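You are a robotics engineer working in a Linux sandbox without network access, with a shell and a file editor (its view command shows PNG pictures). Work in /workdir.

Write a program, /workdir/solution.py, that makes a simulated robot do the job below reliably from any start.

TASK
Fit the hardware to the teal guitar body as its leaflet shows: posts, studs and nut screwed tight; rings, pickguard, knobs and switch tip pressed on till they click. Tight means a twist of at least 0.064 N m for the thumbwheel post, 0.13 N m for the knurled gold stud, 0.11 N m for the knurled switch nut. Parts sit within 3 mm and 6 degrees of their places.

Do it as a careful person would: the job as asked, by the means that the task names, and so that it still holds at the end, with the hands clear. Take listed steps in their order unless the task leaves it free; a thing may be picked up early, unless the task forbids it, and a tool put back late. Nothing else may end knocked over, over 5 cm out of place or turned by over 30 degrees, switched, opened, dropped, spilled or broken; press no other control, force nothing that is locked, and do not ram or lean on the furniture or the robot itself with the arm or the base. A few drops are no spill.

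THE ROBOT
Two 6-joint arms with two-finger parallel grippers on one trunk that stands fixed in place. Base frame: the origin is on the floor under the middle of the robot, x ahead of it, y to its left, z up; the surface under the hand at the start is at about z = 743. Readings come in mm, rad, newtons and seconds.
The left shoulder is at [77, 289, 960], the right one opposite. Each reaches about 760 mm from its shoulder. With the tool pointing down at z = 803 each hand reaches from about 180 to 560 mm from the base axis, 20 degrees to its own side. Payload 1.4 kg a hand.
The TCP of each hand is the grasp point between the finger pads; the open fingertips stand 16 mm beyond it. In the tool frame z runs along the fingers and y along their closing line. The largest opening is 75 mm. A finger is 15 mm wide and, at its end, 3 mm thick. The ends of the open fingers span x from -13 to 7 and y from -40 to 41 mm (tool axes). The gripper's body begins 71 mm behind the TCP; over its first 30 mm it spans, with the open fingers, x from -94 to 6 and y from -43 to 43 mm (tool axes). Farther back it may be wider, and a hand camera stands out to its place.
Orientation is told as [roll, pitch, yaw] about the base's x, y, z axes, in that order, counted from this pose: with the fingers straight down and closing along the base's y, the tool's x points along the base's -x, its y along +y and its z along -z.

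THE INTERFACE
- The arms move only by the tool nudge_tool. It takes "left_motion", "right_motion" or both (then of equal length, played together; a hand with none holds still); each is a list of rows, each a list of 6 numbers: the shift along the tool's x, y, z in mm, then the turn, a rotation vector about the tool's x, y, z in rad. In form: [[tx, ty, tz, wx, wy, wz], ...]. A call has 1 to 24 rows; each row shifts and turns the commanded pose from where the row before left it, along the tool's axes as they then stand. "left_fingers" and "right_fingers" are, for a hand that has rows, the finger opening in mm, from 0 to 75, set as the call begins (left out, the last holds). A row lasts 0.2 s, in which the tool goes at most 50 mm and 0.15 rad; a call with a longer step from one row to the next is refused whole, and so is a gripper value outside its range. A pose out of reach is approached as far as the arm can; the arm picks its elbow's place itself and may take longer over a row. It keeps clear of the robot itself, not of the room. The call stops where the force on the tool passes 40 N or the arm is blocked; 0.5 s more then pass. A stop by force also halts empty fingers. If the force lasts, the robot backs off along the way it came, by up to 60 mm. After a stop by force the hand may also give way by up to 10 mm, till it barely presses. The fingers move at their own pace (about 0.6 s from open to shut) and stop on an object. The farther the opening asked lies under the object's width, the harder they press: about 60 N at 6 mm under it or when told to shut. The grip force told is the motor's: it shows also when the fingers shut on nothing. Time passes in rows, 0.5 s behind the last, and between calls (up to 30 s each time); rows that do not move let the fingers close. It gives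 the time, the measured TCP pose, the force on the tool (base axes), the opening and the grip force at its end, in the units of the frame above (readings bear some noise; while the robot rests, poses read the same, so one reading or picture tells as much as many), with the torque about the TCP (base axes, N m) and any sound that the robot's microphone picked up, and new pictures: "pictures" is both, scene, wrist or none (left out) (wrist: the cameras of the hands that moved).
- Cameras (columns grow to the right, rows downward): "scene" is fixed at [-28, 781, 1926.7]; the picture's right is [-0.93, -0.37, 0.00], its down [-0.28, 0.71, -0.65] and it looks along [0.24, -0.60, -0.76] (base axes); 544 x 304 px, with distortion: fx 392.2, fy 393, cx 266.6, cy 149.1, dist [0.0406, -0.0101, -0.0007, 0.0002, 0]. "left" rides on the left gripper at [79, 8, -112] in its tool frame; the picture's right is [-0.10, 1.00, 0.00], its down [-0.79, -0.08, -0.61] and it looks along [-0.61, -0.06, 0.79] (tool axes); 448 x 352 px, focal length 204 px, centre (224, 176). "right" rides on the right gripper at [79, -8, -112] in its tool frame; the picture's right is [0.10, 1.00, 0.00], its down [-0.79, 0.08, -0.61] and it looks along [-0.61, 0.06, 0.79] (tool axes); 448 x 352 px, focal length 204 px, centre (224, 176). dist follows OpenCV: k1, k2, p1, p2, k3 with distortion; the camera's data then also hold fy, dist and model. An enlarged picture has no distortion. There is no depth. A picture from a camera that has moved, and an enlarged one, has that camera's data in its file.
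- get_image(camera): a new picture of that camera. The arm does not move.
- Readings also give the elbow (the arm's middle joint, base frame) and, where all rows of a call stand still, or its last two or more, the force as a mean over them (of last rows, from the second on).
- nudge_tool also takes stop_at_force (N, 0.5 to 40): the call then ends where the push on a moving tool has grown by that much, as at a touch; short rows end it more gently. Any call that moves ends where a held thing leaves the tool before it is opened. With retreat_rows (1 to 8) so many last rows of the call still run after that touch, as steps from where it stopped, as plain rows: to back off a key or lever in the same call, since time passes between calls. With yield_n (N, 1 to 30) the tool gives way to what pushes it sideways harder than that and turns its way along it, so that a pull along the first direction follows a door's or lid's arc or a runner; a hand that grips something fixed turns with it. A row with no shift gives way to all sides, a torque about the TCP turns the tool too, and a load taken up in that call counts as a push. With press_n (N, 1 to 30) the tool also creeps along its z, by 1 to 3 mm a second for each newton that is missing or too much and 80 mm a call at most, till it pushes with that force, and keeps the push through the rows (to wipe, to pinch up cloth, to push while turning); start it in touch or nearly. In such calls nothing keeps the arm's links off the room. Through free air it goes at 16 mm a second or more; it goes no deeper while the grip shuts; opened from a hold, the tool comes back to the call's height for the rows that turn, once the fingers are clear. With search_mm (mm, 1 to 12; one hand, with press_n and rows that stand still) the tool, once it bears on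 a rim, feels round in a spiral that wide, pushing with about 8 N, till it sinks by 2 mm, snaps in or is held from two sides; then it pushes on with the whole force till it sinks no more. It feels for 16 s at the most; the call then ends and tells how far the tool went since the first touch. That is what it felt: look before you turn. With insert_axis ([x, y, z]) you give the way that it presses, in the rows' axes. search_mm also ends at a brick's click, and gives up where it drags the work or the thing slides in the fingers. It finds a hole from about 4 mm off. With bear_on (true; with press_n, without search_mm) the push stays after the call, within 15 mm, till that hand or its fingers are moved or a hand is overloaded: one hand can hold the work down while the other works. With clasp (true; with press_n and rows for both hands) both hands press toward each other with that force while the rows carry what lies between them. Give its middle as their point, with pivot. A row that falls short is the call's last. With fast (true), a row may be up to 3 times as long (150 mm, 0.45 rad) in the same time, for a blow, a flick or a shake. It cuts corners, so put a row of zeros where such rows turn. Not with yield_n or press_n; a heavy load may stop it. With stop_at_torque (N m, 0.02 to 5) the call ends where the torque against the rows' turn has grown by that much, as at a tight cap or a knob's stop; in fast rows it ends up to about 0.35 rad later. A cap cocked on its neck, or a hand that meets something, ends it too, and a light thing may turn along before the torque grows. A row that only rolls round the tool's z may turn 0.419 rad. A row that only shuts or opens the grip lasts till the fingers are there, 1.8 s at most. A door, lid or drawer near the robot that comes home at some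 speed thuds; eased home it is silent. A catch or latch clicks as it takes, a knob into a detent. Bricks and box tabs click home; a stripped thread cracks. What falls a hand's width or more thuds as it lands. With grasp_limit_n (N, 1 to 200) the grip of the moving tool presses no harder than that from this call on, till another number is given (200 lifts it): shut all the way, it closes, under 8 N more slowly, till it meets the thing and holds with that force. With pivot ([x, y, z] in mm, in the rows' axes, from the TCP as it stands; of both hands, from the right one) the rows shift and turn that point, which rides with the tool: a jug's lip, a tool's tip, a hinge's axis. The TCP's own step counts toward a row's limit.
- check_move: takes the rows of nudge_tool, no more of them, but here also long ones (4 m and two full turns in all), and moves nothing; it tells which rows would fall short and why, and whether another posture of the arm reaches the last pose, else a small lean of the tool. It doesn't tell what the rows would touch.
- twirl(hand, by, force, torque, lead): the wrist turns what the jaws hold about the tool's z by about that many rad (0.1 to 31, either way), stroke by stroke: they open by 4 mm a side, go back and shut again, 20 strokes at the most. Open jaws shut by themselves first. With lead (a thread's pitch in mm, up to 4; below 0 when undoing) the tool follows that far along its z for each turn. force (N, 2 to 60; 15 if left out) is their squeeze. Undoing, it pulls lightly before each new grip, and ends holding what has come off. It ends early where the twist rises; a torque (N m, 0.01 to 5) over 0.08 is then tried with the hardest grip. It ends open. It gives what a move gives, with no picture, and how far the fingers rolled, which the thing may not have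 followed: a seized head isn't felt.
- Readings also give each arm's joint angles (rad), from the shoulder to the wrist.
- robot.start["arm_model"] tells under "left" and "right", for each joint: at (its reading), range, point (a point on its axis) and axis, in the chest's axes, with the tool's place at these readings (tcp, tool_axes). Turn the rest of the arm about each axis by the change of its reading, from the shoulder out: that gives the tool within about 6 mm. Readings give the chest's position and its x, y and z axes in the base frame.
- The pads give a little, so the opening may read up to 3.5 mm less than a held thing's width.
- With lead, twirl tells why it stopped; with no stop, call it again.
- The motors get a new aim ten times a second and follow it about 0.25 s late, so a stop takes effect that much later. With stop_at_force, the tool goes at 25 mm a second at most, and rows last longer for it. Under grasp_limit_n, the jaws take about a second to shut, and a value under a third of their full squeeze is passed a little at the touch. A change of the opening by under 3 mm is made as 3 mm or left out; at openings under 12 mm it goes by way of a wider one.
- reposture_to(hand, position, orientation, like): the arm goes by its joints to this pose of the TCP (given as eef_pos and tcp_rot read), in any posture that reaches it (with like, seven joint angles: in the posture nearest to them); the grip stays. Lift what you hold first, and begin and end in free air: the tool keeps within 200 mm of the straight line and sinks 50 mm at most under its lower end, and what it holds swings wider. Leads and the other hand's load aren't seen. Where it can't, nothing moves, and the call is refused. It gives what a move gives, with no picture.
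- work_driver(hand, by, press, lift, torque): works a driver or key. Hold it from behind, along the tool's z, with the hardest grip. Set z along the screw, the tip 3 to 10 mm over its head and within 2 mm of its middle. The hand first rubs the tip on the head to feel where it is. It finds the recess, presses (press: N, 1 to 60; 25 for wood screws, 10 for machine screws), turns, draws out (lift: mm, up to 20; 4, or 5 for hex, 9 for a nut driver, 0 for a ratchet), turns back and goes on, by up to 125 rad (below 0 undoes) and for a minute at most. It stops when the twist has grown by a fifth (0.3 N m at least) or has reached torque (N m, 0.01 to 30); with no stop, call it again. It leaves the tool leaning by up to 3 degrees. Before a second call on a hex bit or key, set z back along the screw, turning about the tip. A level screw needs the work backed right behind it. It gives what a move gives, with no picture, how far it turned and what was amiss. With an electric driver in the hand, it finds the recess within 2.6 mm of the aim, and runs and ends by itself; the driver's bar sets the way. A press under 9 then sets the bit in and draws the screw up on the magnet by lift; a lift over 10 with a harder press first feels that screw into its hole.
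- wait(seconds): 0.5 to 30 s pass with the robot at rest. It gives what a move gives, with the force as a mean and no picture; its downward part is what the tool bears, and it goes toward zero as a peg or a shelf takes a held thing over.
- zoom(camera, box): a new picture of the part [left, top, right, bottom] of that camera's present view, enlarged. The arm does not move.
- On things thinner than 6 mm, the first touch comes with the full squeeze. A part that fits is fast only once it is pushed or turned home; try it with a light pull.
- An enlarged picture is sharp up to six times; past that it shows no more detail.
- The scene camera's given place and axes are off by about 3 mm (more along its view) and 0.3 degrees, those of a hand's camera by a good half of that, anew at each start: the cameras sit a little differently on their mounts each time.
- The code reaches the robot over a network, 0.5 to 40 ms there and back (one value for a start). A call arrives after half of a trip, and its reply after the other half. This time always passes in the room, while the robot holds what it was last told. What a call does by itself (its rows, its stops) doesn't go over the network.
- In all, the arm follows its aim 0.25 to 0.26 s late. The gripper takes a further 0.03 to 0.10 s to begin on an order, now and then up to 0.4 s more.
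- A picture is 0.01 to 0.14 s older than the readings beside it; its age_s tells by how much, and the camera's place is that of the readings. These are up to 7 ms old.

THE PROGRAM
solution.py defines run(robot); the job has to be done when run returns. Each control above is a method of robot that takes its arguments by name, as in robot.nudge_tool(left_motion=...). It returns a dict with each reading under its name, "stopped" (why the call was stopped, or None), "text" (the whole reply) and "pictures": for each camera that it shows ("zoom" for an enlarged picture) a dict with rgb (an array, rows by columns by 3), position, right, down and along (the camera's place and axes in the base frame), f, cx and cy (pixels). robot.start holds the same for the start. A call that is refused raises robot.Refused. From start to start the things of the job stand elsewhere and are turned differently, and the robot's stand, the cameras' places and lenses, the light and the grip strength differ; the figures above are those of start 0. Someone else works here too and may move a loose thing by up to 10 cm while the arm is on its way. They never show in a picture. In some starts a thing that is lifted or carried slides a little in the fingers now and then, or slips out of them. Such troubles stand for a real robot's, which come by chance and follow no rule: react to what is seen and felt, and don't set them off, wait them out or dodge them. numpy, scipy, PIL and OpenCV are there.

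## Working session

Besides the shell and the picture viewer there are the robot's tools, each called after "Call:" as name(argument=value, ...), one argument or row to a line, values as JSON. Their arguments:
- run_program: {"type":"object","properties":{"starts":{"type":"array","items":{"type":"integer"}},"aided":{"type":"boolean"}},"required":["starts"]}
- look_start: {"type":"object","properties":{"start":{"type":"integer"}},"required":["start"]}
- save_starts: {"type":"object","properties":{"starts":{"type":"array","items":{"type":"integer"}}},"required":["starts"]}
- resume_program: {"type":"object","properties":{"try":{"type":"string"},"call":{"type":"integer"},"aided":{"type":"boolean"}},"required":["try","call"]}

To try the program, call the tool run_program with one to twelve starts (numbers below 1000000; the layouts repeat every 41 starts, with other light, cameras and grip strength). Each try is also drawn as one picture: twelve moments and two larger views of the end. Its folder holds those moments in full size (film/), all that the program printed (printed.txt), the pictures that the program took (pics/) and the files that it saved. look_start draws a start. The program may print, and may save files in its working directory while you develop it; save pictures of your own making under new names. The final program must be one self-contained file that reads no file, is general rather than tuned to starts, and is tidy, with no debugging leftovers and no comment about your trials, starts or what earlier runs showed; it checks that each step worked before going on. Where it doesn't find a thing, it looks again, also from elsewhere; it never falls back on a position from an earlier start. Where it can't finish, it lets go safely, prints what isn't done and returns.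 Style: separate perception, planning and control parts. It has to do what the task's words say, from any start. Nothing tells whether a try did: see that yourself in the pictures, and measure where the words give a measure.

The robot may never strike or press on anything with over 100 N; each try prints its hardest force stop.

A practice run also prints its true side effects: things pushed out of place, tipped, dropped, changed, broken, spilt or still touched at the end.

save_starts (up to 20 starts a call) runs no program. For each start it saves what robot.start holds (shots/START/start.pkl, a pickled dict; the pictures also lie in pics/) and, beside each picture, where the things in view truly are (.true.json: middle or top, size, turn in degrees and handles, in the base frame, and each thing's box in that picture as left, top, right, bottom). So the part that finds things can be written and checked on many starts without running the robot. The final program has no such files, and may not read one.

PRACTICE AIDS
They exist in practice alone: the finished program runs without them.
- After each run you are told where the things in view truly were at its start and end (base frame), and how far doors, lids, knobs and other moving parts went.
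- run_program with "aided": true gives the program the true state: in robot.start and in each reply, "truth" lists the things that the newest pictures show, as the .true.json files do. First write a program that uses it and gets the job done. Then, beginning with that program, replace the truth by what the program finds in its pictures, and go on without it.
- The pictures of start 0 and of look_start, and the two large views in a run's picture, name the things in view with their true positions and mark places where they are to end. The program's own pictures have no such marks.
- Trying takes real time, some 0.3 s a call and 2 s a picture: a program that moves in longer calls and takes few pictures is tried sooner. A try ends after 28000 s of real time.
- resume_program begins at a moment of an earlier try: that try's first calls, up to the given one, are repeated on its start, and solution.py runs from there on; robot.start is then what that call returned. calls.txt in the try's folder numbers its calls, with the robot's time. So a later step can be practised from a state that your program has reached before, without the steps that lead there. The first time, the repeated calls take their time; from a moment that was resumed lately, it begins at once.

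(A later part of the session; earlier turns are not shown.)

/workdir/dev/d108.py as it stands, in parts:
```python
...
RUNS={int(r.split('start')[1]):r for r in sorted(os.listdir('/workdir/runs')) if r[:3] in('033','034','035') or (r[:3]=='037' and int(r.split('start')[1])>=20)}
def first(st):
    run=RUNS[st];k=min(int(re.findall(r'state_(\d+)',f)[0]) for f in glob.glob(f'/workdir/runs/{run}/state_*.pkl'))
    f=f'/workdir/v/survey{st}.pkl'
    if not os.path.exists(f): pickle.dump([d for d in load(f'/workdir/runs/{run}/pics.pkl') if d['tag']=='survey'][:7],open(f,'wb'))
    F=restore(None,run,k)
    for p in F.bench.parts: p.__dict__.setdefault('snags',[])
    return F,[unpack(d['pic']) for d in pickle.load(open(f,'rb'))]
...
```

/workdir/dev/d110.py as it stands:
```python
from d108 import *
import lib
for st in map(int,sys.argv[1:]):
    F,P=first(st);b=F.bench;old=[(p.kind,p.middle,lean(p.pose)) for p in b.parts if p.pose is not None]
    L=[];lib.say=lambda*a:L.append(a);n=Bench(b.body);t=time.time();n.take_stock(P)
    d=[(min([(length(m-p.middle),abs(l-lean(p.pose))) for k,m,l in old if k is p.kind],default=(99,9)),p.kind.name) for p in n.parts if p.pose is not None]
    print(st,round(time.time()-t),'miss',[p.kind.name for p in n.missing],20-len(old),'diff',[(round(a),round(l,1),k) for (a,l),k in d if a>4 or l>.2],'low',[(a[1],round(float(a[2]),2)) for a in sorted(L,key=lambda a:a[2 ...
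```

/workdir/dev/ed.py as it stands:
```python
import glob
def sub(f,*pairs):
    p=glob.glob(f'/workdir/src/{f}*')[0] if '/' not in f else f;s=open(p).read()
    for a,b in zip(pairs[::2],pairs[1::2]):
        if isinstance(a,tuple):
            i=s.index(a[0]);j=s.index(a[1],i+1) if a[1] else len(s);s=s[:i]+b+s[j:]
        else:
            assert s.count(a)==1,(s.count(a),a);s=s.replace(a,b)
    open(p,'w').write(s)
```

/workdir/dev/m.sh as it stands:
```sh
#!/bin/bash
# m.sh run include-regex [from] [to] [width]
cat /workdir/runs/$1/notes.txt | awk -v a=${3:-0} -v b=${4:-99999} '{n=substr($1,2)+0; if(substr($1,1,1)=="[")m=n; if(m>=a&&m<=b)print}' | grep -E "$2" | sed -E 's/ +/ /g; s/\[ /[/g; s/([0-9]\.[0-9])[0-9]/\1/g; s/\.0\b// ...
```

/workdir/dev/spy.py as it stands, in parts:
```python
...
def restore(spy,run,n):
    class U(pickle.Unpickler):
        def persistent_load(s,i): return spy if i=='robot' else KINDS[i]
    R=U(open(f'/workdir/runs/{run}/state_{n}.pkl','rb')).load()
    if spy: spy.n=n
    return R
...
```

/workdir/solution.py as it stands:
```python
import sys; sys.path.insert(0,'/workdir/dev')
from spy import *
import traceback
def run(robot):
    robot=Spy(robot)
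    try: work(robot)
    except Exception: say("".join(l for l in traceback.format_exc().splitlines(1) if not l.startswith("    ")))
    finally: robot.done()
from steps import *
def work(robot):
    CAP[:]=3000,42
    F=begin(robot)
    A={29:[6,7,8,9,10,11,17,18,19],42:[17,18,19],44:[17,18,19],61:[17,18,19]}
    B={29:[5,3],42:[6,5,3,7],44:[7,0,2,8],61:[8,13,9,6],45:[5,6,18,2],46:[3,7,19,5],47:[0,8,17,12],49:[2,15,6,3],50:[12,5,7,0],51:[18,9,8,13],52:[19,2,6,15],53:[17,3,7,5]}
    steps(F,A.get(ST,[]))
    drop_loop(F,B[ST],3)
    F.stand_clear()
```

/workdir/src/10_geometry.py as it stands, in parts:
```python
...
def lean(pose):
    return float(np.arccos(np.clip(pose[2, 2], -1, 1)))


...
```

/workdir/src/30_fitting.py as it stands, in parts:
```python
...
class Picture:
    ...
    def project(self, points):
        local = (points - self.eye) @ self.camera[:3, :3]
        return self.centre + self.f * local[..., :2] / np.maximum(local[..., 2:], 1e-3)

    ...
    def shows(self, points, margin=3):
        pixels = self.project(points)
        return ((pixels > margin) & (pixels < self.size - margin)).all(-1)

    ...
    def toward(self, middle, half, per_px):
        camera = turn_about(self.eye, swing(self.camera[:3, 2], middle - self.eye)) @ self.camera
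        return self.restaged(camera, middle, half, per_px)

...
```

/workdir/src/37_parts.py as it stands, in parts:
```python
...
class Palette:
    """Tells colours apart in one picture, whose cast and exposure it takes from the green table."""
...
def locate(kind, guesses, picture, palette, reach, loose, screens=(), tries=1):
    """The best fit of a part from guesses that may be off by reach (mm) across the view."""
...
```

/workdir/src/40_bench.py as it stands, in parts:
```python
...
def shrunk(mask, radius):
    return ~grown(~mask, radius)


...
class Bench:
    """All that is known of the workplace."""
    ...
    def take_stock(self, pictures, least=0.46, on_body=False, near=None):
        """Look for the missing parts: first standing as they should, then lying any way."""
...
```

```bash
cd /workdir/dev && (python d110.py 0 5 13 17 > /tmp/a1 2>&1 & python d110.py 21 24 27 29 > /tmp/a2 2>&1; wait); cat /tmp/a1 /tmp/a2 | head -c 3000; cat steps.py spy.py | head -c 7000
```

```text
0 90 miss [] 0 diff [] low [('silver humbucker', 0.8), ('black knob', 0.8)]
5 55 miss [] 0 diff [] low [('amber knob', 0.78), ('black knob', 0.85)]
13 53 miss [] 0 diff [] low [('thumbwheel post', 0.82), ('thumbwheel post', 0.84)]
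17 55 miss [] 0 diff [] low [('black knob', 0.81), ('switch plate', 0.83)]
21 55 miss [] 0 diff [] low [('thumbwheel post', 0.75), ('black humbucker', 0.79)]
24 51 miss [] 0 diff [] low [('cream humbucker', 0.81), ('gold stud', 0.81)]
27 103 miss [] 0 diff [(5, 0.0, 'gold stud'), (1173, 3.1, 'black humbucker'), (2, 3.1, 'amber knob')] low [('black humbucker', 0.51), ('switch nut', 0.73)]
Traceback (most recent call last):
  File "/workdir/dev/d110.py", line 4, in <module>
    F,P=first(st);b=F.bench;old=[(p.kind,p.middle,lean(p.pose)) for p in b.parts if p.pose is not None]
        ~~~~~^^^^
  File "/workdir/dev/d108.py", line 4, in first
    run=RUNS[st];k=min(int(re.findall(r'state_(\d+)',f)[0]) for f in glob.glob(f'/workdir/runs/{run}/state_*.pkl'))
        ~~~~^^^^
KeyError: 29
from spy import *
def steps(F,I):
    for i in I:
        kind,seat=STEPS[i];say('=====',i,kind.name)
        try: F.do_step(kind,seat)
        except Trouble as e: say('FAILED',e)
        except SystemError: raise
        except Exception:
            import traceback;say('CRASH',''.join(l for l in traceback.format_exc().splitlines(1) if not l.startswith('    ')));F.free_hands()
        checkpoint(F,'done %d'%i)
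def begin(robot):
    F=Fitter(robot);F.surveyor.calibrate();F.surveyor.look_over();checkpoint(F,'surveyed');say('missing',[p.kind.name for p in F.bench.missing]);return F
ST=int(os.getcwd().split('start')[-1]) if 'start' in os.getcwd() else None
def twist_test(F,i,n=16):
    kind,seat=STEPS[i];part=next(p for p in F.bench.parts if p.seat is not None and np.allclose(p.seat,seat))
    sw=best_sweep(F.robot.arms,F.bench,part,seat);arm=sw.arm;h=Hand(F.robot,arm,part);W=np.diag([0.6, 0.6, 0.8, 20, 20, 15])
    F.robot.travel(arm,sw.pose(sw.first,30),sw.opening+10)
    for rise,loose in ((15,4),(1,1),(0,1)):
        h.look(seat,loose);arm.glide(sw.pose(sw.first,rise),6,opening=sw.opening);arm.settle(sw.pose(sw.first,rise),PAD,W,5)
    arm.play([arm.aim],0)
    def tr():
        arm.picture();return min(truth(kind.name.split()[-1]),key=lambda t:length(np.array(t[0])-part.middle))
    say('TW0',tr(),arm.moment,arm.force)
    for yaw in sw.yaw-np.arange(1,n)*0.025:
        h.stroke(sw,yaw,yaw,rest=0,free=False)
        say('TW',(arm.aim-arm.motors)*1e3,np.degrees(sw.yaw),int(arm.moment[2]*1000),arm.force,tr(),arm.sounds)
    arm.grip=inverse(arm.tool)@part.pose;h.let_go();say('TWend',tr())
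def with_drops(F,kinds,seed=0):
    """practice only: open the fingers once in the carry of each part"""
    rng=np.random.default_rng(ST+seed);done=set();old=Hand.bring
    def bring(s,seat):
        if s.part in done or not (kinds is None or s.kind in kinds): return old(s,seat)
        done.add(s.part);arm=s.arm;f=arm.follow
        def follow(path,*a,**k):
            del arm.follow
            n=int(len(path)*rng.uniform(.2,.9));f(path[:n+1],rest=0);say('DROP',s.kind.name,origin(arm.tool@arm.grip))
            arm.play([arm.aim],arm.width+6);arm.play([arm.aim],0);raise Stopped('test drop')
        arm.follow=follow
        return old(s,seat)
    Hand.bring=bring
def tip_test(F,n):
    kind,seat=STEPS[19];part=F.bench.parts[19];h=F.fetch(part,seat);seat=h.bring(seat);arm=h.arm;level=12
    V=[(3.5,3,0),(3.5,6,0),(1.5,3,0),(1.5,6,0),(1,4,.2),(2.5,4,.2)]
    for i in range(n):
        arm.glide(h.over(seat,level+3.5),5);h.look(seat);h.aim(seat,level);h.lower(arm.tool[2,3]-h.over(seat,level-7)[2,3])
        z0=h.look(seat)[2,3];R,force,tw=v=V[(i+ST)%len(V)]
        if z0>8.3:
            shares=np.linspace(0,1,23)[1:];radii=R*np.interp(shares,(0,.8,1),(.2,1,.1));foot=origin(F.bench.body@seat)
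            sp=[shift(apply(turn(Z*6*np.pi*s),X*r))@turn_about(foot,Z*tw*np.sin(4*np.pi*s)) for s,r in zip(shares,radii)]
            arm.follow(arm.through(sp@h.over(seat,z0-1))+give(arm.base,arm.angles,foot,force)*np.minimum(shares*5,1)[:,None],free=False)
            f=arm.force;arm.relax(3);say('TRIAL',v,z0,h.look(seat)[2,3],f,arm.clicked)
        else: say('TRIAL direct')
        if arm.clicked: break
        arm.relax(2);h.lift(16-h.offset(seat)[2,3])
    h.insert(seat) if not arm.clicked else 0;h.let_go()
def drop_loop(F,I,times=2,seed=0):
    """practice only: fetch a part, let it fall on the way, and fetch it again"""
    rng=np.random.default_rng(ST+seed);S=lib.SPY
    for i in I:
        kind,seat=STEPS[i];say('=====',i,kind.name);part=min((p for p in F.bench.parts if p.kind is kind and p.seat is None),key=lambda p:F.reluctance(p,seat))
        F.reluctance=lambda p,s:0 if p is part else 1e9;F.check_tailpiece=lambda:0
        def get(p,seat):
            F.in_hand=p
            if p.pose is None: F.surveyor.look_for(p)
            return F.fetch(p,seat)
        try:
            for k in range(times+1):
                n=S.n;h=F.persist(get,kind,seat);arm=h.arm
                if k: say('REGAINED',kind.name,S.n-n)
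                if k==times: F.free_hands();break
                f=arm.follow
                def follow(path,*a,**kw):
                    del arm.follow
                    f(path[:int(len(path)*rng.uniform(.15,.9))+1],rest=0);say('DROP',kind.name,origin(arm.tool@arm.grip))
                    arm.play([arm.aim],arm.width+6);arm.play([arm.aim],0);raise Stopped('test drop')
                arm.follow=follow
                with suppress(Trouble): h.bring(seat)
                arm.__dict__.pop('follow',None);F.recover();say('LIES',[(np.round(t[0]),t[1]) for t in truth(kind.name.split()[-1])])
        except Trouble as e: say('FAILED',e)
        except SystemError: raise
        except Exception:
            import traceback;say('CRASH',''.join(l for l in traceback.format_exc().splitlines(1) if not l.startswith('    ')));F.free_hands()
        del F.reluctance,F.check_tailpiece;checkpoint(F,'done %d'%i)
"""dev wrapper: logs calls and pictures of the run into its folder"""
import lib
from lib import *
CAP=[3600,62]
class Spy:
    def __init__(s,robot):
        s._r=robot;s.start=robot.start;s.Refused=robot.Refused;s.n=0;s.T={};s.t0=time.time();s.last=robot.start;s.t=0;s.truth=robot.start.get('truth')
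        s.out=open('notes.txt','w');s.calls=open('calls.pkl','wb');s.pics=open('pics.pkl','wb');s.np=0;lib.SPY=s
    def say(s,*a): print('[%d %.0fs]'%(s.n,s.t),*[round(x,2) if isinstance(x,float) else x for x in a],file=s.out,flush=True)
    def __getattr__(s,name):
        def call(**kw):
            t=time.time();s.n+=1
            if s.n>CAP[0] or time.time()-s.t0>CAP[1]*60: raise SystemError('cap')
            try: r=getattr(s._r,name)(**kw)
            except s.Refused as e: s.say('REFUSED',name,e);raise
            dt=time.time()-t;e=s.T.setdefault(name,[0,0]);e[0]+=1;e[1]+=dt;s.last=r;s.t=r.get('t',s.t);s.truth=r.get('truth') or s.truth
            pickle.dump((s.n,name,kw,dt,{k:v for k,v in r.items() if k not in('pictures','text')}),s.calls)
            odd={k:v for k,v in r.items() if not k.startswith(('left_','right_','chest')) and k not in('t','text','pictures','truth','taken') and 'joints allow' not in k and 'f, cx' not in k and 'stops so far' not in k and v is not None}
            if odd and name!='check_move': s.say('   >>',name,odd)
            return r
        return call
    def done(s):
        s.say('real %.0f cpu %.0f'%(time.time()-s.t0,time.process_time()),{k:(v[0],round(v[1])) for k,v in s.T.items()});s.calls.close();s.pics.close()
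def load(f):
    o=[];f=open(f,'rb')
    while 1:
        try:o.append(pickle.load(f))
        except Exception: return o

class _P(pickle.Pickler):
    def persistent_id(s,o): return 'robot' if isinstance(o,Spy) else o.name if isinstance(o,Kind) else None
def checkpoint(R,tag):
    _P(open(f'state_{lib.SPY.n}.pkl','wb')).dump(R);say('CHECKPOINT',tag,lib.SPY.n)
def restore(spy,run,n):
    class U(pickle.Unpickler):
        def 
```

```bash
cd /workdir/dev && cat d108.py | head -c 1500; cat > d132.py <<'E'
from d108 import *
import lib
st=int(sys.argv[1]);F,P=first(st);b=F.bench
print(RUNS[st])
for p in b.parts:
    if p.kind.name in sys.argv[2:]: print('old',p.kind.name,p.middle,round(lean(p.pose),2))
L=[];lib.say=lambda*a:L.append(a);n=Bench(b.body);n.take_stock(P)
for a in L:
    if a[1] in sys.argv[2:]: print(a)
E
(python d132.py 27 "black humbucker" "amber knob" > /tmp/a1 2>&1 & SRC=/workdir/src_bak_ctx11 python d132.py 27 "black humbucker" "amber knob" >/tmp/a2 2>&1; wait); cat /tmp/a1 /tmp/a2 | head -c 3000
```

```text
from d104 import *; from plot import *
RUNS={int(r.split('start')[1]):r for r in sorted(os.listdir('/workdir/runs')) if r[:3] in('033','034','035') or (r[:3]=='037' and int(r.split('start')[1])>=20)}
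def first(st):
    run=RUNS[st];k=min(int(re.findall(r'state_(\d+)',f)[0]) for f in glob.glob(f'/workdir/runs/{run}/state_*.pkl'))
    f=f'/workdir/v/survey{st}.pkl'
    if not os.path.exists(f): pickle.dump([d for d in load(f'/workdir/runs/{run}/pics.pkl') if d['tag']=='survey'][:7],open(f,'wb'))
    F=restore(None,run,k)
    for p in F.bench.parts: p.__dict__.setdefault('snags',[])
    return F,[unpack(d['pic']) for d in pickle.load(open(f,'rb'))]
def rack(L=200,W=64,H=5.5,ribs=(-60.5,-.5,58,82),top=13.5):
    s = Shape(2).loft(oblong(L, W), [(0, 0), (0, H)])
    for x in ribs: s.loft(oblong(6,44,x=x),[(0,H),(0,top)])
    for g in (-1,1): s.mark(circle(3.2,94*g,26*g,12),H+.5)
    return s
if __name__=='__main__':
  R=rack();ims=[]
  for st in range(20):
    F,P=first(st);b=F.bench;g=b.body@shift(326,118,-45);out=[]
    for p in P[4:6]:
        fld=EdgeField(p,100/p.f)
        sc,q=max((fld.slide(R,g@turn(Z*y),b.solids(),15) for y in(-.03,0,.03)),key=lambda s:s[0])
        s=fit(R,q,[p],b.solids(),((6,6,2),(.015,.015,.1)),(12,8,4,3));out.append((s.support,s.pose))
        if st in(3,10,16,17): ims.append(cv2.resize(draw(p.toward(origin(s.pose),120,.4),[(R,s.pose)],b.solids()),(450,450)))
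    pg=next(p for p in b.parts if p.kind is PICKGUARD)
    say(st,*[x for sup,T in out for x037_start27
old black humbucker [ 404.84 -626.49  751.44] 0.02
old amber knob [662.4  217.27 743.68] 0.0
old amber knob [450.95 391.51 744.46] 3.13
('  assigned', 'amber knob', np.float64(0.8889286056648968), array([662.54, 217.17, 743.51]), 0.0033787994444113745)
('  assigned', 'amber knob', np.float64(0.757999907034948), array([450.66, 391.35, 746.39]), 0.012712826284425981)
('  assigned', 'black humbucker', np.float64(0.5106926601591267), array([334.33, 544.41, 748.98]), 3.114780272040082)
037_start27
old black humbucker [ 404.84 -626.49  751.44] 0.02
old amber knob [662.4  217.27 743.68] 0.0
old amber knob [450.95 391.51 744.46] 3.13
('  assigned', 'amber knob', np.float64(0.8889286056648968), array([662.54, 217.17, 743.51]), 0.0033787994444113745)
('  assigned', 'amber knob', np.float64(0.757999907034948), array([450.66, 391.35, 746.39]), 0.012712826284425981)
('  assigned', 'black humbucker', np.float64(0.5106926601591267), array([334.33, 544.41, 748.98]), 3.114780272040082)
```

```bash
cd /workdir/dev && ./m.sh 037_start27 "assigned|missing|CHECKP" 0 120 | head -30; grep -n "SRC" lib.py; cat d104.py | head -c 2500; cat lib.py | head -c 3500
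```

```text
2:for _f in sorted(glob.glob(os.environ.get('SRC','/workdir/src')+'/*.py')):
from d83 import *
def state(run,n):
    k=max(m for m in (int(re.findall(r'state_(\d+)',f)[0]) for f in glob.glob(f'/workdir/runs/{run}/state_*.pkl')) if m<=n)
    F=restore(None,run,k)
    for p in F.bench.parts: p.__dict__.setdefault('snags',[])
    return F,load(f'/workdir/runs/{run}/pics.pkl')
def plan(run,n,i):
    F,P=state(run,n);k,seat=STEPS[i];d=[d for d in P if d['n']<=n and d['tag']=='part' and d['kind']==k.name][-1]
    p=part_for(F.bench,d);p.pose=d['pose'];t=time.time();m=next_move(F.bench,F.robot.arms,p,F.bench.body@seat)
    if m is None: best_drag(F.bench,nearest_of(F.robot.arms,p.middle),p)
    print(round(time.time()-t),'s')
def again(run,n,name,least=.7):
    F,P=state(run,n);d=[d for d in P if d['n']<=n and d['tag']=='again'][-1];b=F.bench
    g=[e for e in P if e['n']<=n and e['tag']=='part' and e['kind']==name][-1]
    p=part_for(b,g);p.pose=None;b.move_body(d['G']);b.take_stock([unpack(d['pic'])],least,True);print(d['n'],None if p.pose is None else (p.middle,lean(p.pose)))
if __name__=='__main__':
    again('035_start14',1246,'silver humbucker');again('035_start14',1256,'silver humbucker',.6)
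    plan('035_start3',1296,10);plan('035_start3',1407,10);plan('035_start17',1654,17);plan('035_start17',1604,17);plan('035_start13',421,3)
import glob,sys,os
for _f in sorted(glob.glob(os.environ.get('SRC','/workdir/src')+'/*.py')):
    exec(compile(open(_f).read(),_f,'exec'),globals())
import pickle,time,json
np.set_printoptions(precision=2,suppress=True,linewidth=200)
cv2.setNumThreads(1)
def topic(p):
    c=np.eye(4);c[:3,:3]=Rotation.from_matrix(np.stack([p['right'],p['down'],p['along']],1)).as_matrix();c[:3,3]=p['position']
    return Picture(p['rgb'],p['f'],(p['cx'],p['cy']),c)
def draw(pic,items,screens=(),k=1,crop=None,flip=True):
    im=cv2.resize(pic.rgb[...,::-1],None,fx=k,fy=k,interpolation=cv2.INTER_CUBIC)
    U=[]
    for n,(sh,pose) in enumerate(items):
        P,T,S,*_=sh.outline_from(pose,pic.eye,[*screens,*pic.hand],pic.shows)
        if not len(P): continue
        a=pic.project(P-T*S[:,None]*.25)*k-.5;b=pic.project(P+T*S[:,None]*.25)*k-.5;U.append(a)
        for u,v in zip(a,b): cv2.line(im,tuple(map(int,u*16)),tuple(map(int,v*16)),[(0,0,255),(255,0,255),(255,0,0)][n%3],1,cv2.LINE_AA,4)
    if crop and U:
        c=(U[0].min(0)+U[0].max(0))/2;im=cv2.getRectSubPix(im,crop,(float(int(c[0])),float(int(c[1]))))
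    return np.ascontiguousarray(im[::-1,::-1] if flip else im)
SPY=None
def say(*a):
    a=[round(float(x),2) if isinstance(x,(float,np.floating)) else x for x in a]
    SPY.say(*a) if SPY else print(*a)
def pack(p): return (cv2.imencode('.jpg',p.rgb[...,::-1],[1,97,cv2.IMWRITE_JPEG_SAMPLING_FACTOR,0x111111])[1],p.f,p.centre,p.camera,[s.corners for s in p.hand])
def unpack(t): return Picture(np.ascontiguousarray(cv2.imdecode(t[0],1)[...,::-1]),*t[1:4],[Solid(c) for c in t[4]])
def keep(tag,p,**kw):
    if SPY: pickle.dump(dict(tag=tag,n=SPY.n,pic=pack(p),**kw),SPY.pics);SPY.pics.flush()
KINDS={k.name:k for k,_ in STEPS}
def six(T): return np.r_[origin(T),np.degrees(rotvec(T))]
job_run=run;del run
```

```bash
cd /workdir/dev && ls ../runs/037_start27 | head -30; head -c 1500 ../runs/037_start27/notes.txt; cat > d133.py <<'E'
from d108 import *
import lib
F,P=first(27);b=F.bench
p=next(p for p in b.parts if p.kind.name=='black humbucker')
ims=[]
for i,q in enumerate(P):
    if q.shows(p.middle):
        f=locate(p.kind,[p.pose],q,Palette(q),6,((6,6,2),(.015,.015,.2)));print(i,q.project(p.middle),q.size,f.support,f.hue,f.form,f.merit)
        ims.append(cv2.resize(q.toward(p.middle,120,.5).rgb[...,::-1],(480,480)))
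cv2.imwrite('/workdir/v/a.png',np.hstack(ims))
E
python d133.py 2>&1 | head -c 1500
```

```text
calls.pkl
calls.txt
film
film.png
notes.txt
pics
pics.pkl
printed.txt
solution.py
state_1016.pkl
state_1056.pkl
state_1140.pkl
state_1208.pkl
state_1244.pkl
state_126.pkl
state_1314.pkl
state_1378.pkl
state_1427.pkl
state_1475.pkl
state_1526.pkl
state_1568.pkl
state_1631.pkl
state_1678.pkl
state_1728.pkl
state_1870.pkl
state_1965.pkl
state_240.pkl
state_351.pkl
state_441.pkl
state_799.pkl
[1 0s] mount 0.83 [ 2.66  0.12 -3.22]
[2 0s] mount 0.79 [ 2.63 -0.19 -0.41]
[9 7s] right cal 0.91 [-0.29  1.85 -0.2 ]
[12 13s] right cal 0.93 [-1.84 -0.04 -0.7 ]
[15 17s] right cal 0.84 [-0.44  2.2   0.41]
[18 22s] right cal 0.89 [0.23 0.33 1.91]
[21 27s] right cal 0.84 [ 0.14  0.43 -1.21]
[24 31s] right cal 0.92 [ 0.4   0.71 -0.4 ]
[30 44s] left cal 0.83 [11.99 13.58 -5.57]
[33 50s] left cal 0.84 [-1.76 -0.39 -0.42]
[36 56s] left cal 0.8 [-0.29 -0.98 -0.77]
[39 61s] left cal 0.78 [-1.52  1.49 -1.18]
[42 65s] left cal 0.8 [ 1.47 -0.82  1.64]
[45 70s] left cal 0.92 [-1.46  0.71 -3.83]
[126 114s]   assigned thumbwheel post 0.78 [614.67 269.53 754.13] 0.01
[126 114s]   assigned thumbwheel post 0.78 [647.85 151.99 755.84] 0.01
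[126 114s]   assigned tailpiece 0.92 [573.41 163.76 744.03] 0.04
[126 114s]   assigned gold stud 1.0 [529.6  162.47 749.38] 0.0
[126 114s]   assigned gold stud 0.84 [386.8  261.59 752.42] 0.01
[126 114s]   assigned bridge 0.92 [260.74 268.42 743.96] 0.04
[126 114s]   assigned silver humbucker 0.92 [ 291.53 -601.6   749.36] 0.06
[126 114s]   assigned cream humbucker 0.95 [ 246.64 -448.51  751.03] 0.07
[126 114s]   assigned pickup ring 1.07 [ 637.75 -393.38  743.69] 0.01
[126 114s]   assigned pickup ring 1.05 [ 406.17 -440.53  742.49] 0.0
[126 114s]   assigned pickup ring 1.04 [ 399.83 -518.45  743.94] 0.0
[126 114s]   assigned pickguard 1.09 [ 525.05 -487.84  756.83] 0.01
[126 114s]   assigned black knob 0.87 [356.37 158.99 744.93] 0.01
[126 114s]   assigned4 [779.13 668.68] [1768  696] 0.602131453948809 1.0 0.602131453948809 0.602131453948809
6 [561.74 578.96] [1768  696] 0.6816751849343693 0.96977997 0.6816751849343693 0.6816751849343693
```

View /workdir/v/a.png

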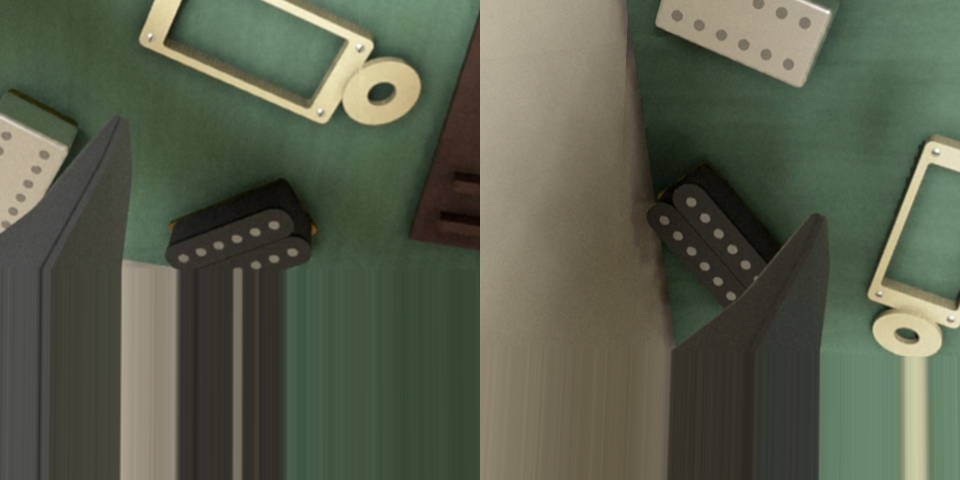

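```bash
cd /workdir/dev && ./m.sh 037_start27 "assigned (black hum|amber)|missing" 0 130; cat ../src/30_fitting.py | head -c 16000
```

```text
[126 114s] assigned amber knob 0.8 [662.4 217.2 743.6] 0
[126 114s] assigned black humbucker 0.6 [404.8 -626.4 751.4] 0
[126 114s] assigned amber knob 0.8 [450.9 391.5 744.4] 3.1
[126 114s] missing []
# =====================================================================================================
# PERCEPTION 1: fitting known shapes to the edges in pictures
# =====================================================================================================

CONTRAST = np.array([[0.25, 0.3, 0.15], [1.1, -1.1, 0.0], [0.4, 0.4, -0.8]], np.float32)


def tones_of(rgb):
    """Logarithmic brightness and hue, in which an edge is as strong in shade as in light."""
    return np.log(rgb + 40) @ CONTRAST.T


def sample(image, pixels):
    """Bilinear look-up at picture coordinates, in which a pixel's middle lies at a half."""
    grid = (np.asarray(pixels, np.float32) - 0.5).reshape(len(pixels), -1, 2)
    values = cv2.remap(image, grid, None, cv2.INTER_LINEAR, borderMode=cv2.BORDER_REPLICATE)
    return values.reshape(pixels.shape[:-1] + image.shape[2:])


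class Picture:
    """A picture with its camera; the camera's x is the picture's right, its y down and its z the view."""

    def __init__(self, rgb, f, centre, camera, hand=()):
        self.rgb, self.f, self.centre, self.camera, self.hand = rgb, f, np.asarray(centre, float), camera, list(hand)
        self.size = np.array(rgb.shape[1::-1])
        self.eye = origin(camera)

    @cached_property
    def smooth(self):
        return cv2.GaussianBlur(self.rgb.astype(np.float32), (0, 0), 0.7)

    @cached_property
    def tones(self):
        return tones_of(self.smooth)

    @cached_property
    def pyramid(self):
        return [cv2.resize(self.rgb, None, fx=0.5 ** k, fy=0.5 ** k, interpolation=cv2.INTER_AREA) for k in range(4)]

    @cached_property
    def clear(self):
        return self.clear_of(self.hand)

    def without(self, solids, reduction=1):
        """Where the solids are not."""
        mask = np.ones(self.size[::-1] // reduction, np.float32)
        for solid in solids:
            if self.depth(solid.middle) > 0:
                corners = np.int32(np.clip(self.project(solid.corners) / reduction, -3e3, 3e3))
                cv2.fillConvexPoly(mask, cv2.convexHull(corners), 0)
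        return mask

    def clear_of(self, solids):
        """Where the solids are surely not, at a quarter of the size."""
        return cv2.erode(self.without(solids, 4), None, iterations=1 + int(self.f / 200))

    def depth(self, points):
        return (points - self.eye) @ self.camera[:3, 2]

    def project(self, points):
        local = (points - self.eye) @ self.camera[:3, :3]
        return self.centre + self.f * local[..., :2] / np.maximum(local[..., 2:], 1e-3)

    def rays(self, pixels):
        flat = (np.asarray(pixels, float) - self.centre) / self.f
        return flat @ self.camera[:3, :2].T + self.camera[:3, 2]

    def on_level(self, pixels, z):
        rays = self.rays(pixels)
        return self.eye + rays * (z - self.eye[2]) / np.minimum(rays[..., 2:], -1e-3)

    def shows(self, points, margin=3):
        pixels = self.project(points)
        return ((pixels > margin) & (pixels < self.size - margin)).all(-1)

    def restaged(self, camera, middle, half, per_px):
        """What a camera in the same place, turned another way, shows of so many mm round a point."""
        size = 2 * np.int32(np.ones(2) * half / per_px)
        local = apply(inverse(camera), middle)
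        view = Picture(np.zeros((*size[::-1], 0)), local[2] / per_px, size / 2 - local[:2] / per_px, camera, self.hand)
        points = self.eye + view.rays(np.dstack(np.meshgrid(*[np.arange(n) + 0.5 for n in size])))
        pixels = np.clip(self.project(points), -1e4, 1e4)
        level = int(np.clip(np.log2(self.f / max(self.depth(middle), 50) * per_px) + 0.3, 0, 3))
        view.rgb = sample(self.pyramid[level], pixels / 2 ** level)
        view.filled = self.shows(points, 0) & (sample(self.clear, pixels / 4) > 0.5)
        return view

    def from_above(self, middle, half, per_px):
        return self.restaged(shift(self.eye) @ np.diag([1.0, -1, -1, 1]), middle, half, per_px)

    def toward(self, middle, half, per_px):
        camera = turn_about(self.eye, swing(self.camera[:3, 2], middle - self.eye)) @ self.camera
        return self.restaged(camera, middle, half, per_px)

    def across(self, points, tangents):
        """Where edge points lie in the picture, and the directions across the edges there."""
        pixels = self.project(points)
        return pixels, unit(self.project(points + 0.1 * tangents) - pixels) @ [[0, -1], [1, 0]]


def pieced_together(whole, tiles):
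    """One picture from enlarged parts of a view, each brought to the exposure of the whole."""
    zoom = tiles[0].f / whole.f
    low = max((tile.size[1] - tile.centre[1]) / zoom for tile in tiles) + whole.centre[1]
    size = int(whole.size[0] * zoom) // 8 * 8, int(low * zoom) // 8 * 8
    canvas = cv2.resize(whole.rgb, None, fx=zoom, fy=zoom)[:size[1], :size[0]].copy()
    for tile in tiles:
        scale = zoom * whole.f / tile.f
        place = np.c_[scale * np.eye(2), zoom * whole.centre - scale * tile.centre + (scale - 1) / 2]
        under = cv2.warpAffine(canvas, place, tuple(tile.size.tolist()), flags=cv2.WARP_INVERSE_MAP)
        gain = np.median((under[::6, ::6] + 1.0) / (tile.rgb[::6, ::6] + 1.0), axis=(0, 1))
        cv2.warpAffine(np.uint8(np.clip(tile.rgb * gain, 0, 255)), place, size, canvas, borderMode=cv2.BORDER_TRANSPARENT)
    return Picture(canvas, zoom * whole.f, zoom * whole.centre, whole.camera, whole.hand)


class Sighting:
    """A fitted pose, the share of its outline that the pictures confirm, and how much of it was in view (mm)."""

    def __init__(self, pose, matches=None, agreement=None):
        self.pose, self.matches, self.agreement = pose, matches, agreement
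        self.support = float(np.average(agreement, weights=matches.span)) if matches else 0.0
        self.seen = float(matches.sizes.sum()) if matches else 0.0

    @property
    def weakest(self):
        """The support of the edges that run in the direction that is least confirmed."""
        if not self.matches:
            return 0.0
        normals = unit(self.matches.slopes)
        weights = self.matches.span * np.square(np.square(np.square(normals[::5] @ normals.T)))
        ample = weights.sum(1) > 0.04 * self.matches.span.sum()
        return float((weights @ self.agreement / weights.sum(1))[ample].min())

    def evidence(self, eye):
        """By how many mm the confirmed outline outweighs the rest, and its length; edges seen as one count once."""
        if not self.matches:
            return -1e3, 2e3
        sights = self.matches.points - eye
        points = unit(sights) * np.linalg.norm(sights, axis=1).mean()
        spans = self.matches.span / np.linalg.norm(self.matches.slopes, axis=1)
        crowding = np.exp(-cdist(points, points, "sqeuclidean")) @ spans / np.sqrt(np.pi)
        spans = spans / np.maximum(crowding, 1)
        return float((self.agreement - 0.5) @ spans), float(spans.sum())


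def edge_candidates(picture, pixels, normals, brighter, reach):
    """Offsets and strengths of the strongest steps in tone along each normal."""
    steps = np.arange(-reach - 2, reach + 3, dtype=float)
    line = pixels[:, None] + steps[None, :, None] * normals[:, None]
    along = (normals @ [[0, 1], [-1, 0]])[:, None]
    left, middle, right = (sample(picture.smooth, line + k * along) for k in (-1.5, 0, 1.5))
    profile = (left + middle + right) / 3
    tones = tones_of(profile)
    slope = np.linalg.norm((profile[:, 2:] - profile[:, :-2]) @ CONTRAST.T * [2.5, 1, 1], axis=2)
    contrast = np.linalg.norm(tones[:, 3:-1] - tones[:, 1:-3], axis=2)
    askew = np.linalg.norm(tones_of(right) - tones_of(left), axis=2)[:, 2:-2] / 1.5
    before, here, after = slope[:, :-2], slope[:, 1:-1], slope[:, 2:]
    strength = np.where((here >= before) & (here > after), np.maximum(contrast - askew, 0), 0)
    strength[brighter[:, None] * (tones[:, 3:-1, 0] - tones[:, 1:-3, 0]) < 0] = 0
    offset = steps[2:-2] + np.clip(0.5 * (before - after) / np.minimum(before - 2 * here + after, -1e-6), -0.5, 0.5)
    best = np.argsort(-strength, axis=1)[:, :4]
    return np.take_along_axis(offset, best, 1), np.take_along_axis(strength, best, 1)


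class Matches:
    """The visible edge points of a shape, each with the picture edges found near it."""

    def __init__(self, shape, pose, pictures, screens, reach):
        parts = []
        for picture in pictures:
            points, tangents, sizes, brighter = shape.outline_from(pose, picture.eye, [*screens, *picture.hand], picture.shows)
            if len(points):
                pixels, normals = picture.across(points, tangents)
                scale = picture.f / picture.depth(points)
                axes = picture.camera[:3, :3]
                slopes = (normals @ axes[:, :2].T - np.outer(((pixels - picture.centre) * normals).sum(1) / picture.f,
                                                             axes[:, 2])) * scale[:, None]
                span = np.linalg.norm(picture.project(points + sizes[:, None] * tangents) - pixels, axis=1)
                candidates = edge_candidates(picture, pixels, normals, brighter, reach)
                parts.append((points, slopes, np.minimum(span, 6), sizes, *candidates))
        self.count = sum(len(p[0]) for p in parts)
        if self.count:
            self.points, self.slopes, self.span, self.sizes, self.offsets, strengths = map(np.concatenate, zip(*parts))
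            self.trust = strengths ** 3 / (strengths ** 3 + 0.035 ** 3)
            self.appeal = self.trust * np.minimum(strengths, 0.3) ** 0.5

    def choose(self, moved, width):
        """For edge points moved so far across (px): the offsets of their likeliest edges, and how well those fit."""
        near = 1 / (1 + ((self.offsets - moved[:, None]) / width) ** 2) ** 2
        pick = np.arange(self.count), np.argmax(self.appeal * np.sqrt(near), axis=1)
        return self.offsets[pick], (self.trust * near)[pick]


def fit(shape, pose, pictures, screens=(), loose=(5.0, 0.1), reaches=(8, 4, 3), anchor=None, pivot=None):
    """Refine a pose on the pictures' edges.

    loose tells how far the pose may be off the anchor (itself, unless given): mm and rad, as one figure
    each or per base axis, or else a 6 x 6 information matrix. Turns are about the pivot.
    """
    anchor = pose if anchor is None else anchor
    pivot = shape.middle if pivot is None else pivot
    prior = loose if len(loose) == 6 else np.diag(np.r_[np.ones(3) * loose[0], np.ones(3) * loose[1]] ** -2)
    for reach in reaches:
        matches = Matches(shape, pose, pictures, screens, reach)
        if matches.count < 8:
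            return Sighting(pose)
        centre = apply(pose, pivot)
        jacobian = np.c_[matches.slopes, np.cross(matches.points - centre, matches.slopes)]
        astray = np.r_[centre - apply(anchor, pivot), rotvec(pose @ inverse(anchor))]
        step = np.zeros(6)
        for width in np.geomspace(reach, max(1.2, reach / 4), 5):
            offsets, weights = matches.choose(jacobian @ step, width)
            weighted = jacobian.T * weights * matches.span / 3 * (1.2 / width) ** 3
            information = weighted @ jacobian + prior
            step = np.linalg.solve(information, weighted @ offsets - prior @ astray)
        pose = shift(step[:3]) @ turn_about(centre, step[3:]) @ pose
    return Sighting(pose, matches, matches.choose(jacobian @ step, 2.2)[1])


class EdgeField:
    """How much edge of each direction a picture has near each place, at a reduced scale."""

    def __init__(self, picture, scale):
        self.picture, self.scale = picture, min(scale, 1.0)
        tones = cv2.resize(picture.tones, None, fx=self.scale, fy=self.scale, interpolation=cv2.INTER_AREA)
        gx, gy = (cv2.Scharr(tones, cv2.CV_32F, *d, scale=1 / 16) for d in ((1, 0), (0, 1)))
        xx, xy, yy = (gx * gx).sum(2), (gx * gy).sum(2), (gy * gy).sum(2)
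        power = xx + yy
        self.cos = (xx - yy) / (power + 0.07 ** 2)
        self.sin = 2 * xy / (power + 0.07 ** 2)

    def slide(self, shape, pose, screens, reach, colours=None):
        """Slide a shape across the view, by up to reach (mm), to where it matches best: (score, pose)."""
        picture, screens = self.picture, [*screens, *self.picture.hand]
        points, tangents, sizes, _ = shape.outline_from(pose, picture.eye, screens, lambda p: picture.shows(p, -60))
        if len(points) < 8:
            return -1.0, pose
        pick = np.searchsorted(np.cumsum(sizes), np.linspace(0, sizes.sum(), 152)[1:-1])
        pixels, normals = picture.across(points[pick], tangents[pick])
        per_mm = self.scale * picture.f / np.median(picture.depth(points))
        span = int(reach * per_mm) + 1
        score = (self.gather(self.cos, pixels, normals[:, 0] ** 2 - normals[:, 1] ** 2, span)
                 + self.gather(self.sin, pixels, 2 * normals[:, 0] * normals[:, 1], span)) / len(pick)
        if colours is not None:
            spots, kinds = shape.patches_from(pose, picture.eye, screens)
            for kind in set(kinds):
                chosen = spots[kinds == kind]
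                score += 0.4 * self.gather(colours[..., kind], picture.project(chosen), np.ones(len(chosen)), span) / len(spots)
        offsets = (np.arange(-span, span + 1) / span) ** 2
        score -= 0.03 * (offsets[:, None] + offsets[None])
        row, column = np.unravel_index(np.argmax(score), score.shape)
        return float(score[row, column]), shift(picture.camera[:3, :2] @ [column - span, row - span] / per_mm) @ pose

    def gather(self, image, pixels, weights, span):
        pad = 2 * span + 1
        padded = np.pad(image, pad)
        corner = np.clip(np.floor(pixels * self.scale).astype(int) + pad - span, 0, np.array(padded.shape[::-1]) - pad)
        windows = np.lib.stride_tricks.sliding_window_view(padded, (pad, pad))
        return np.tensordot(weights.astype(np.float32), windows[corner[:, 1], corner[:, 0]], 1)
```

```bash
cd /workdir/dev && cat > d134.py <<'E'
from d108 import *
for st in sorted(RUNS):
    run=RUNS[st];k=min(int(re.findall(r'state_(\d+)',f)[0]) for f in glob.glob(f'/workdir/runs/{run}/state_*.pkl'))
    b=restore(None,run,k).bench;y=b.body[1,3]
    m=np.array([p.middle for p in b.parts if p.pose is not None])
    g=GRID[b.green&shrunk(b.green,10)]
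    print(st,'body',b.body[:2,3].round(),'parts y',(m[:,1].min()-y).round(),(m[:,1].max()-y).round(),'x',m[:,0].min().round(),m[:,0].max().round(),'green',(g[:,1].min()-y).round(),(g[:,1].max()-y).round())
E
python d134.py 2>&1 | head -c 4000; grep -n "def viewpoint" -A22 ../src/50_planning.py; grep -n "def panorama" -A12 ../src/60_arm.py
```

```text
0 body [ 416. -174.] parts y -422.0 562.0 x 241.0 734.0 green -466.0 866.0
1 body [ 372. -112.] parts y -429.0 582.0 x 179.0 636.0 green -472.0 846.0
2 body [ 370. -224.] parts y -442.0 535.0 x 207.0 623.0 green -474.0 860.0
3 body [465. -30.] parts y -429.0 532.0 x 316.0 743.0 green -474.0 786.0
4 body [ 415. -183.] parts y -423.0 544.0 x 222.0 759.0 green -471.0 883.0
5 body [360. -22.] parts y -437.0 558.0 x 193.0 644.0 green -466.0 864.0
6 body [ 377. -219.] parts y -429.0 530.0 x 208.0 644.0 green -471.0 849.0
7 body [ 460. -224.] parts y -430.0 549.0 x 290.0 681.0 green -468.0 1066.0
8 body [ 432. -177.] parts y -420.0 690.0 x 221.0 745.0 green -467.0 861.0
9 body [ 461. -234.] parts y -423.0 562.0 x 305.0 700.0 green -472.0 1054.0
10 body [ 365. -126.] parts y -413.0 551.0 x 229.0 647.0 green -470.0 866.0
11 body [ 375. -221.] parts y -416.0 526.0 x 206.0 636.0 green -469.0 861.0
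12 body [429. -62.] parts y -427.0 494.0 x 242.0 660.0 green -470.0 838.0
13 body [ 370. -134.] parts y -416.0 525.0 x 190.0 679.0 green -474.0 888.0
14 body [ 462. -227.] parts y -433.0 504.0 x 320.0 685.0 green -465.0 1063.0
15 body [420. -77.] parts y -402.0 575.0 x 238.0 664.0 green -463.0 867.0
16 body [425. -66.] parts y -431.0 513.0 x 251.0 739.0 green -470.0 858.0
17 body [ 426. -167.] parts y -398.0 530.0 x 253.0 728.0 green -473.0 853.0
18 body [ 408. -180.] parts y -422.0 548.0 x 251.0 727.0 green -468.0 878.0
19 body [ 417. -226.] parts y -429.0 538.0 x 252.0 732.0 green -462.0 864.0
20 body [ 475. -128.] parts y -409.0 557.0 x 298.0 698.0 green -464.0 788.0
21 body [ 384. -224.] parts y -431.0 551.0 x 225.0 692.0 green -468.0 876.0
22 body [425. -79.] parts y -404.0 534.0 x 264.0 753.0 green -469.0 891.0
23 body [ 413. -278.] parts y -436.0 546.0 x 239.0 696.0 green -468.0 832.0
24 body [ 365. -288.] parts y -397.0 529.0 x 196.0 665.0 green -482.0 892.0
25 body [ 478. -131.] parts y -401.0 543.0 x 323.0 713.0 green -463.0 1029.0
26 body [ 361. -124.] parts y -433.0 550.0 x 215.0 699.0 green -466.0 862.0
27 body [ 418. -191.] parts y -436.0 582.0 x 247.0 662.0 green -475.0 877.0
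28 body [373. -71.] parts y -388.0 510.0 x 194.0 706.0 green -465.0 871.0
381:def viewpoint(arm, eye, yaw, tilt, relief=None):
382-    """The tool pose nearest to a wished place of its camera that the arm can take."""
383-    changes = sorted(np.random.default_rng(0).normal(size=(600, 5)) * np.linspace(0, 4, 600)[:, None], key=length)
384-    tools = np.array([hand_pose(eye + 40 * c[:3], yaw + 0.2 * c[3], tilt + 0.08 * c[4]) for c in changes])
385-    return first_free(arm, tools @ shift(-origin(arm.mount)), relief)
386-
387-
388-def facing(arm, place, distance, roll, relief):
389-    """A tool pose from which the camera has a place well in view, from as straight above as can be."""
390-    changes = sorted(np.random.default_rng(0).normal(size=(900, 5)) * np.linspace(0, 4, 900)[:, None], key=length)
391-    outward = np.arctan2(*(place - arm.base)[1::-1])
392-    tools = np.array([shift(place + np.r_[8 * c[:2], 0]) @ turn(np.r_[0.15 * c[2:4], 0])
393-                      @ hand_pose(0 * Z, outward + roll + 0.15 * c[4]) for c in changes])
394-    return first_free(arm, tools @ shift(distance * VIEWING_LINE - origin(arm.mount)), relief)
395-
396-
397-def finger_room(tools, width, solids, margin=0.5):
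398-    """How far each finger can open from a part (mm) before it comes near one of the solids; below 0 if it has no place."""
399-    gaps = np.arange(0, 8.5, 0.5)
400-    points = carried_by(tools[..., None, :, :], finger_points(width + 2 * gaps, TIP_POINTS))
401-    free = np.ones(points.shape[:-1], bool)
402-    for solid in solids:
403-        near = ((points > solid.corners.min(0) - 2 * margin) & (points < solid.corners.max(0) + 2 * margin)).all(-1)
118:    def panorama(self, zoom=4):
119-        """The half of the view that the hand leaves free, pieced together from enlarged pictures."""
120-        tiles = [self.picture(VIEW * (column + 0.5, row + 0.5) / zoom, zoom * 0.99)
121-                 for row in range((zoom + 1) // 2) for column in range(zoom)]
122-        return pieced_together(self.picture(), tiles)
123-
124-    # ---- motion
125-
126-    def synchronise(self):
127-        """Give the robot an absolute aim, since rows only ever move it by differences."""
128-        pose = forward(self.base, self.aim)
129-        orientation = Rotation.from_matrix((pose @ DOWN)[:3, :3]).as_euler("xyz").tolist()
130-        try:
```

```bash
cd /workdir/dev && python - <<'E'
from ed import sub
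sub('70','''                                     (robot.right, x, y - 130, -1.5, 0.1), (robot.right, x - 20, y - 300, 0, 0.25),
                                     (robot.right, 200, y - 300, 0, 0)]:''','''                                     (robot.right, x + 20, y - 120, -1.5, 0.1), (robot.right, x - 30, y - 215, -1.5, 0.1),
                                     (robot.right, x - 20, y - 300, 0, 0.25), (robot.right, 200, y - 300, 0, 0)]:''')
E
cp full.txt ../solution.py; cat finals.py | head -c 2500; df -h /workdir | tail -1; du -sh ../runs
```

```text
import re,glob,sys,numpy as np,collections
R=collections.defaultdict(list)
for f in sorted(glob.glob('/workdir/runs/*/notes.txt')):
    if int(f.split('/')[3][:3])<int(sys.argv[1]): continue
    k=None;last=None
    for l in open(f):
        if '=====' in l: k=l.split('=====')[1].strip().split(' ',1)[1];last=None
        m=re.search(r'\]  at \[([^\]]*)\]',l)
        if m: last=np.array(m[1].split(),float)
        if 'FAILED' in l or 'CRASH' in l: last=None
        if 'CHECKPOINT done' in l and last is not None: R[k].append(last)
for k,v in R.items():
    v=np.array(v);print(k,len(v),'min',v.min(0).round(1).tolist(),'max',v.max(0).round(1).tolist())
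/dev/vda        252G   27G   56G  33% /
25G	../runs
```

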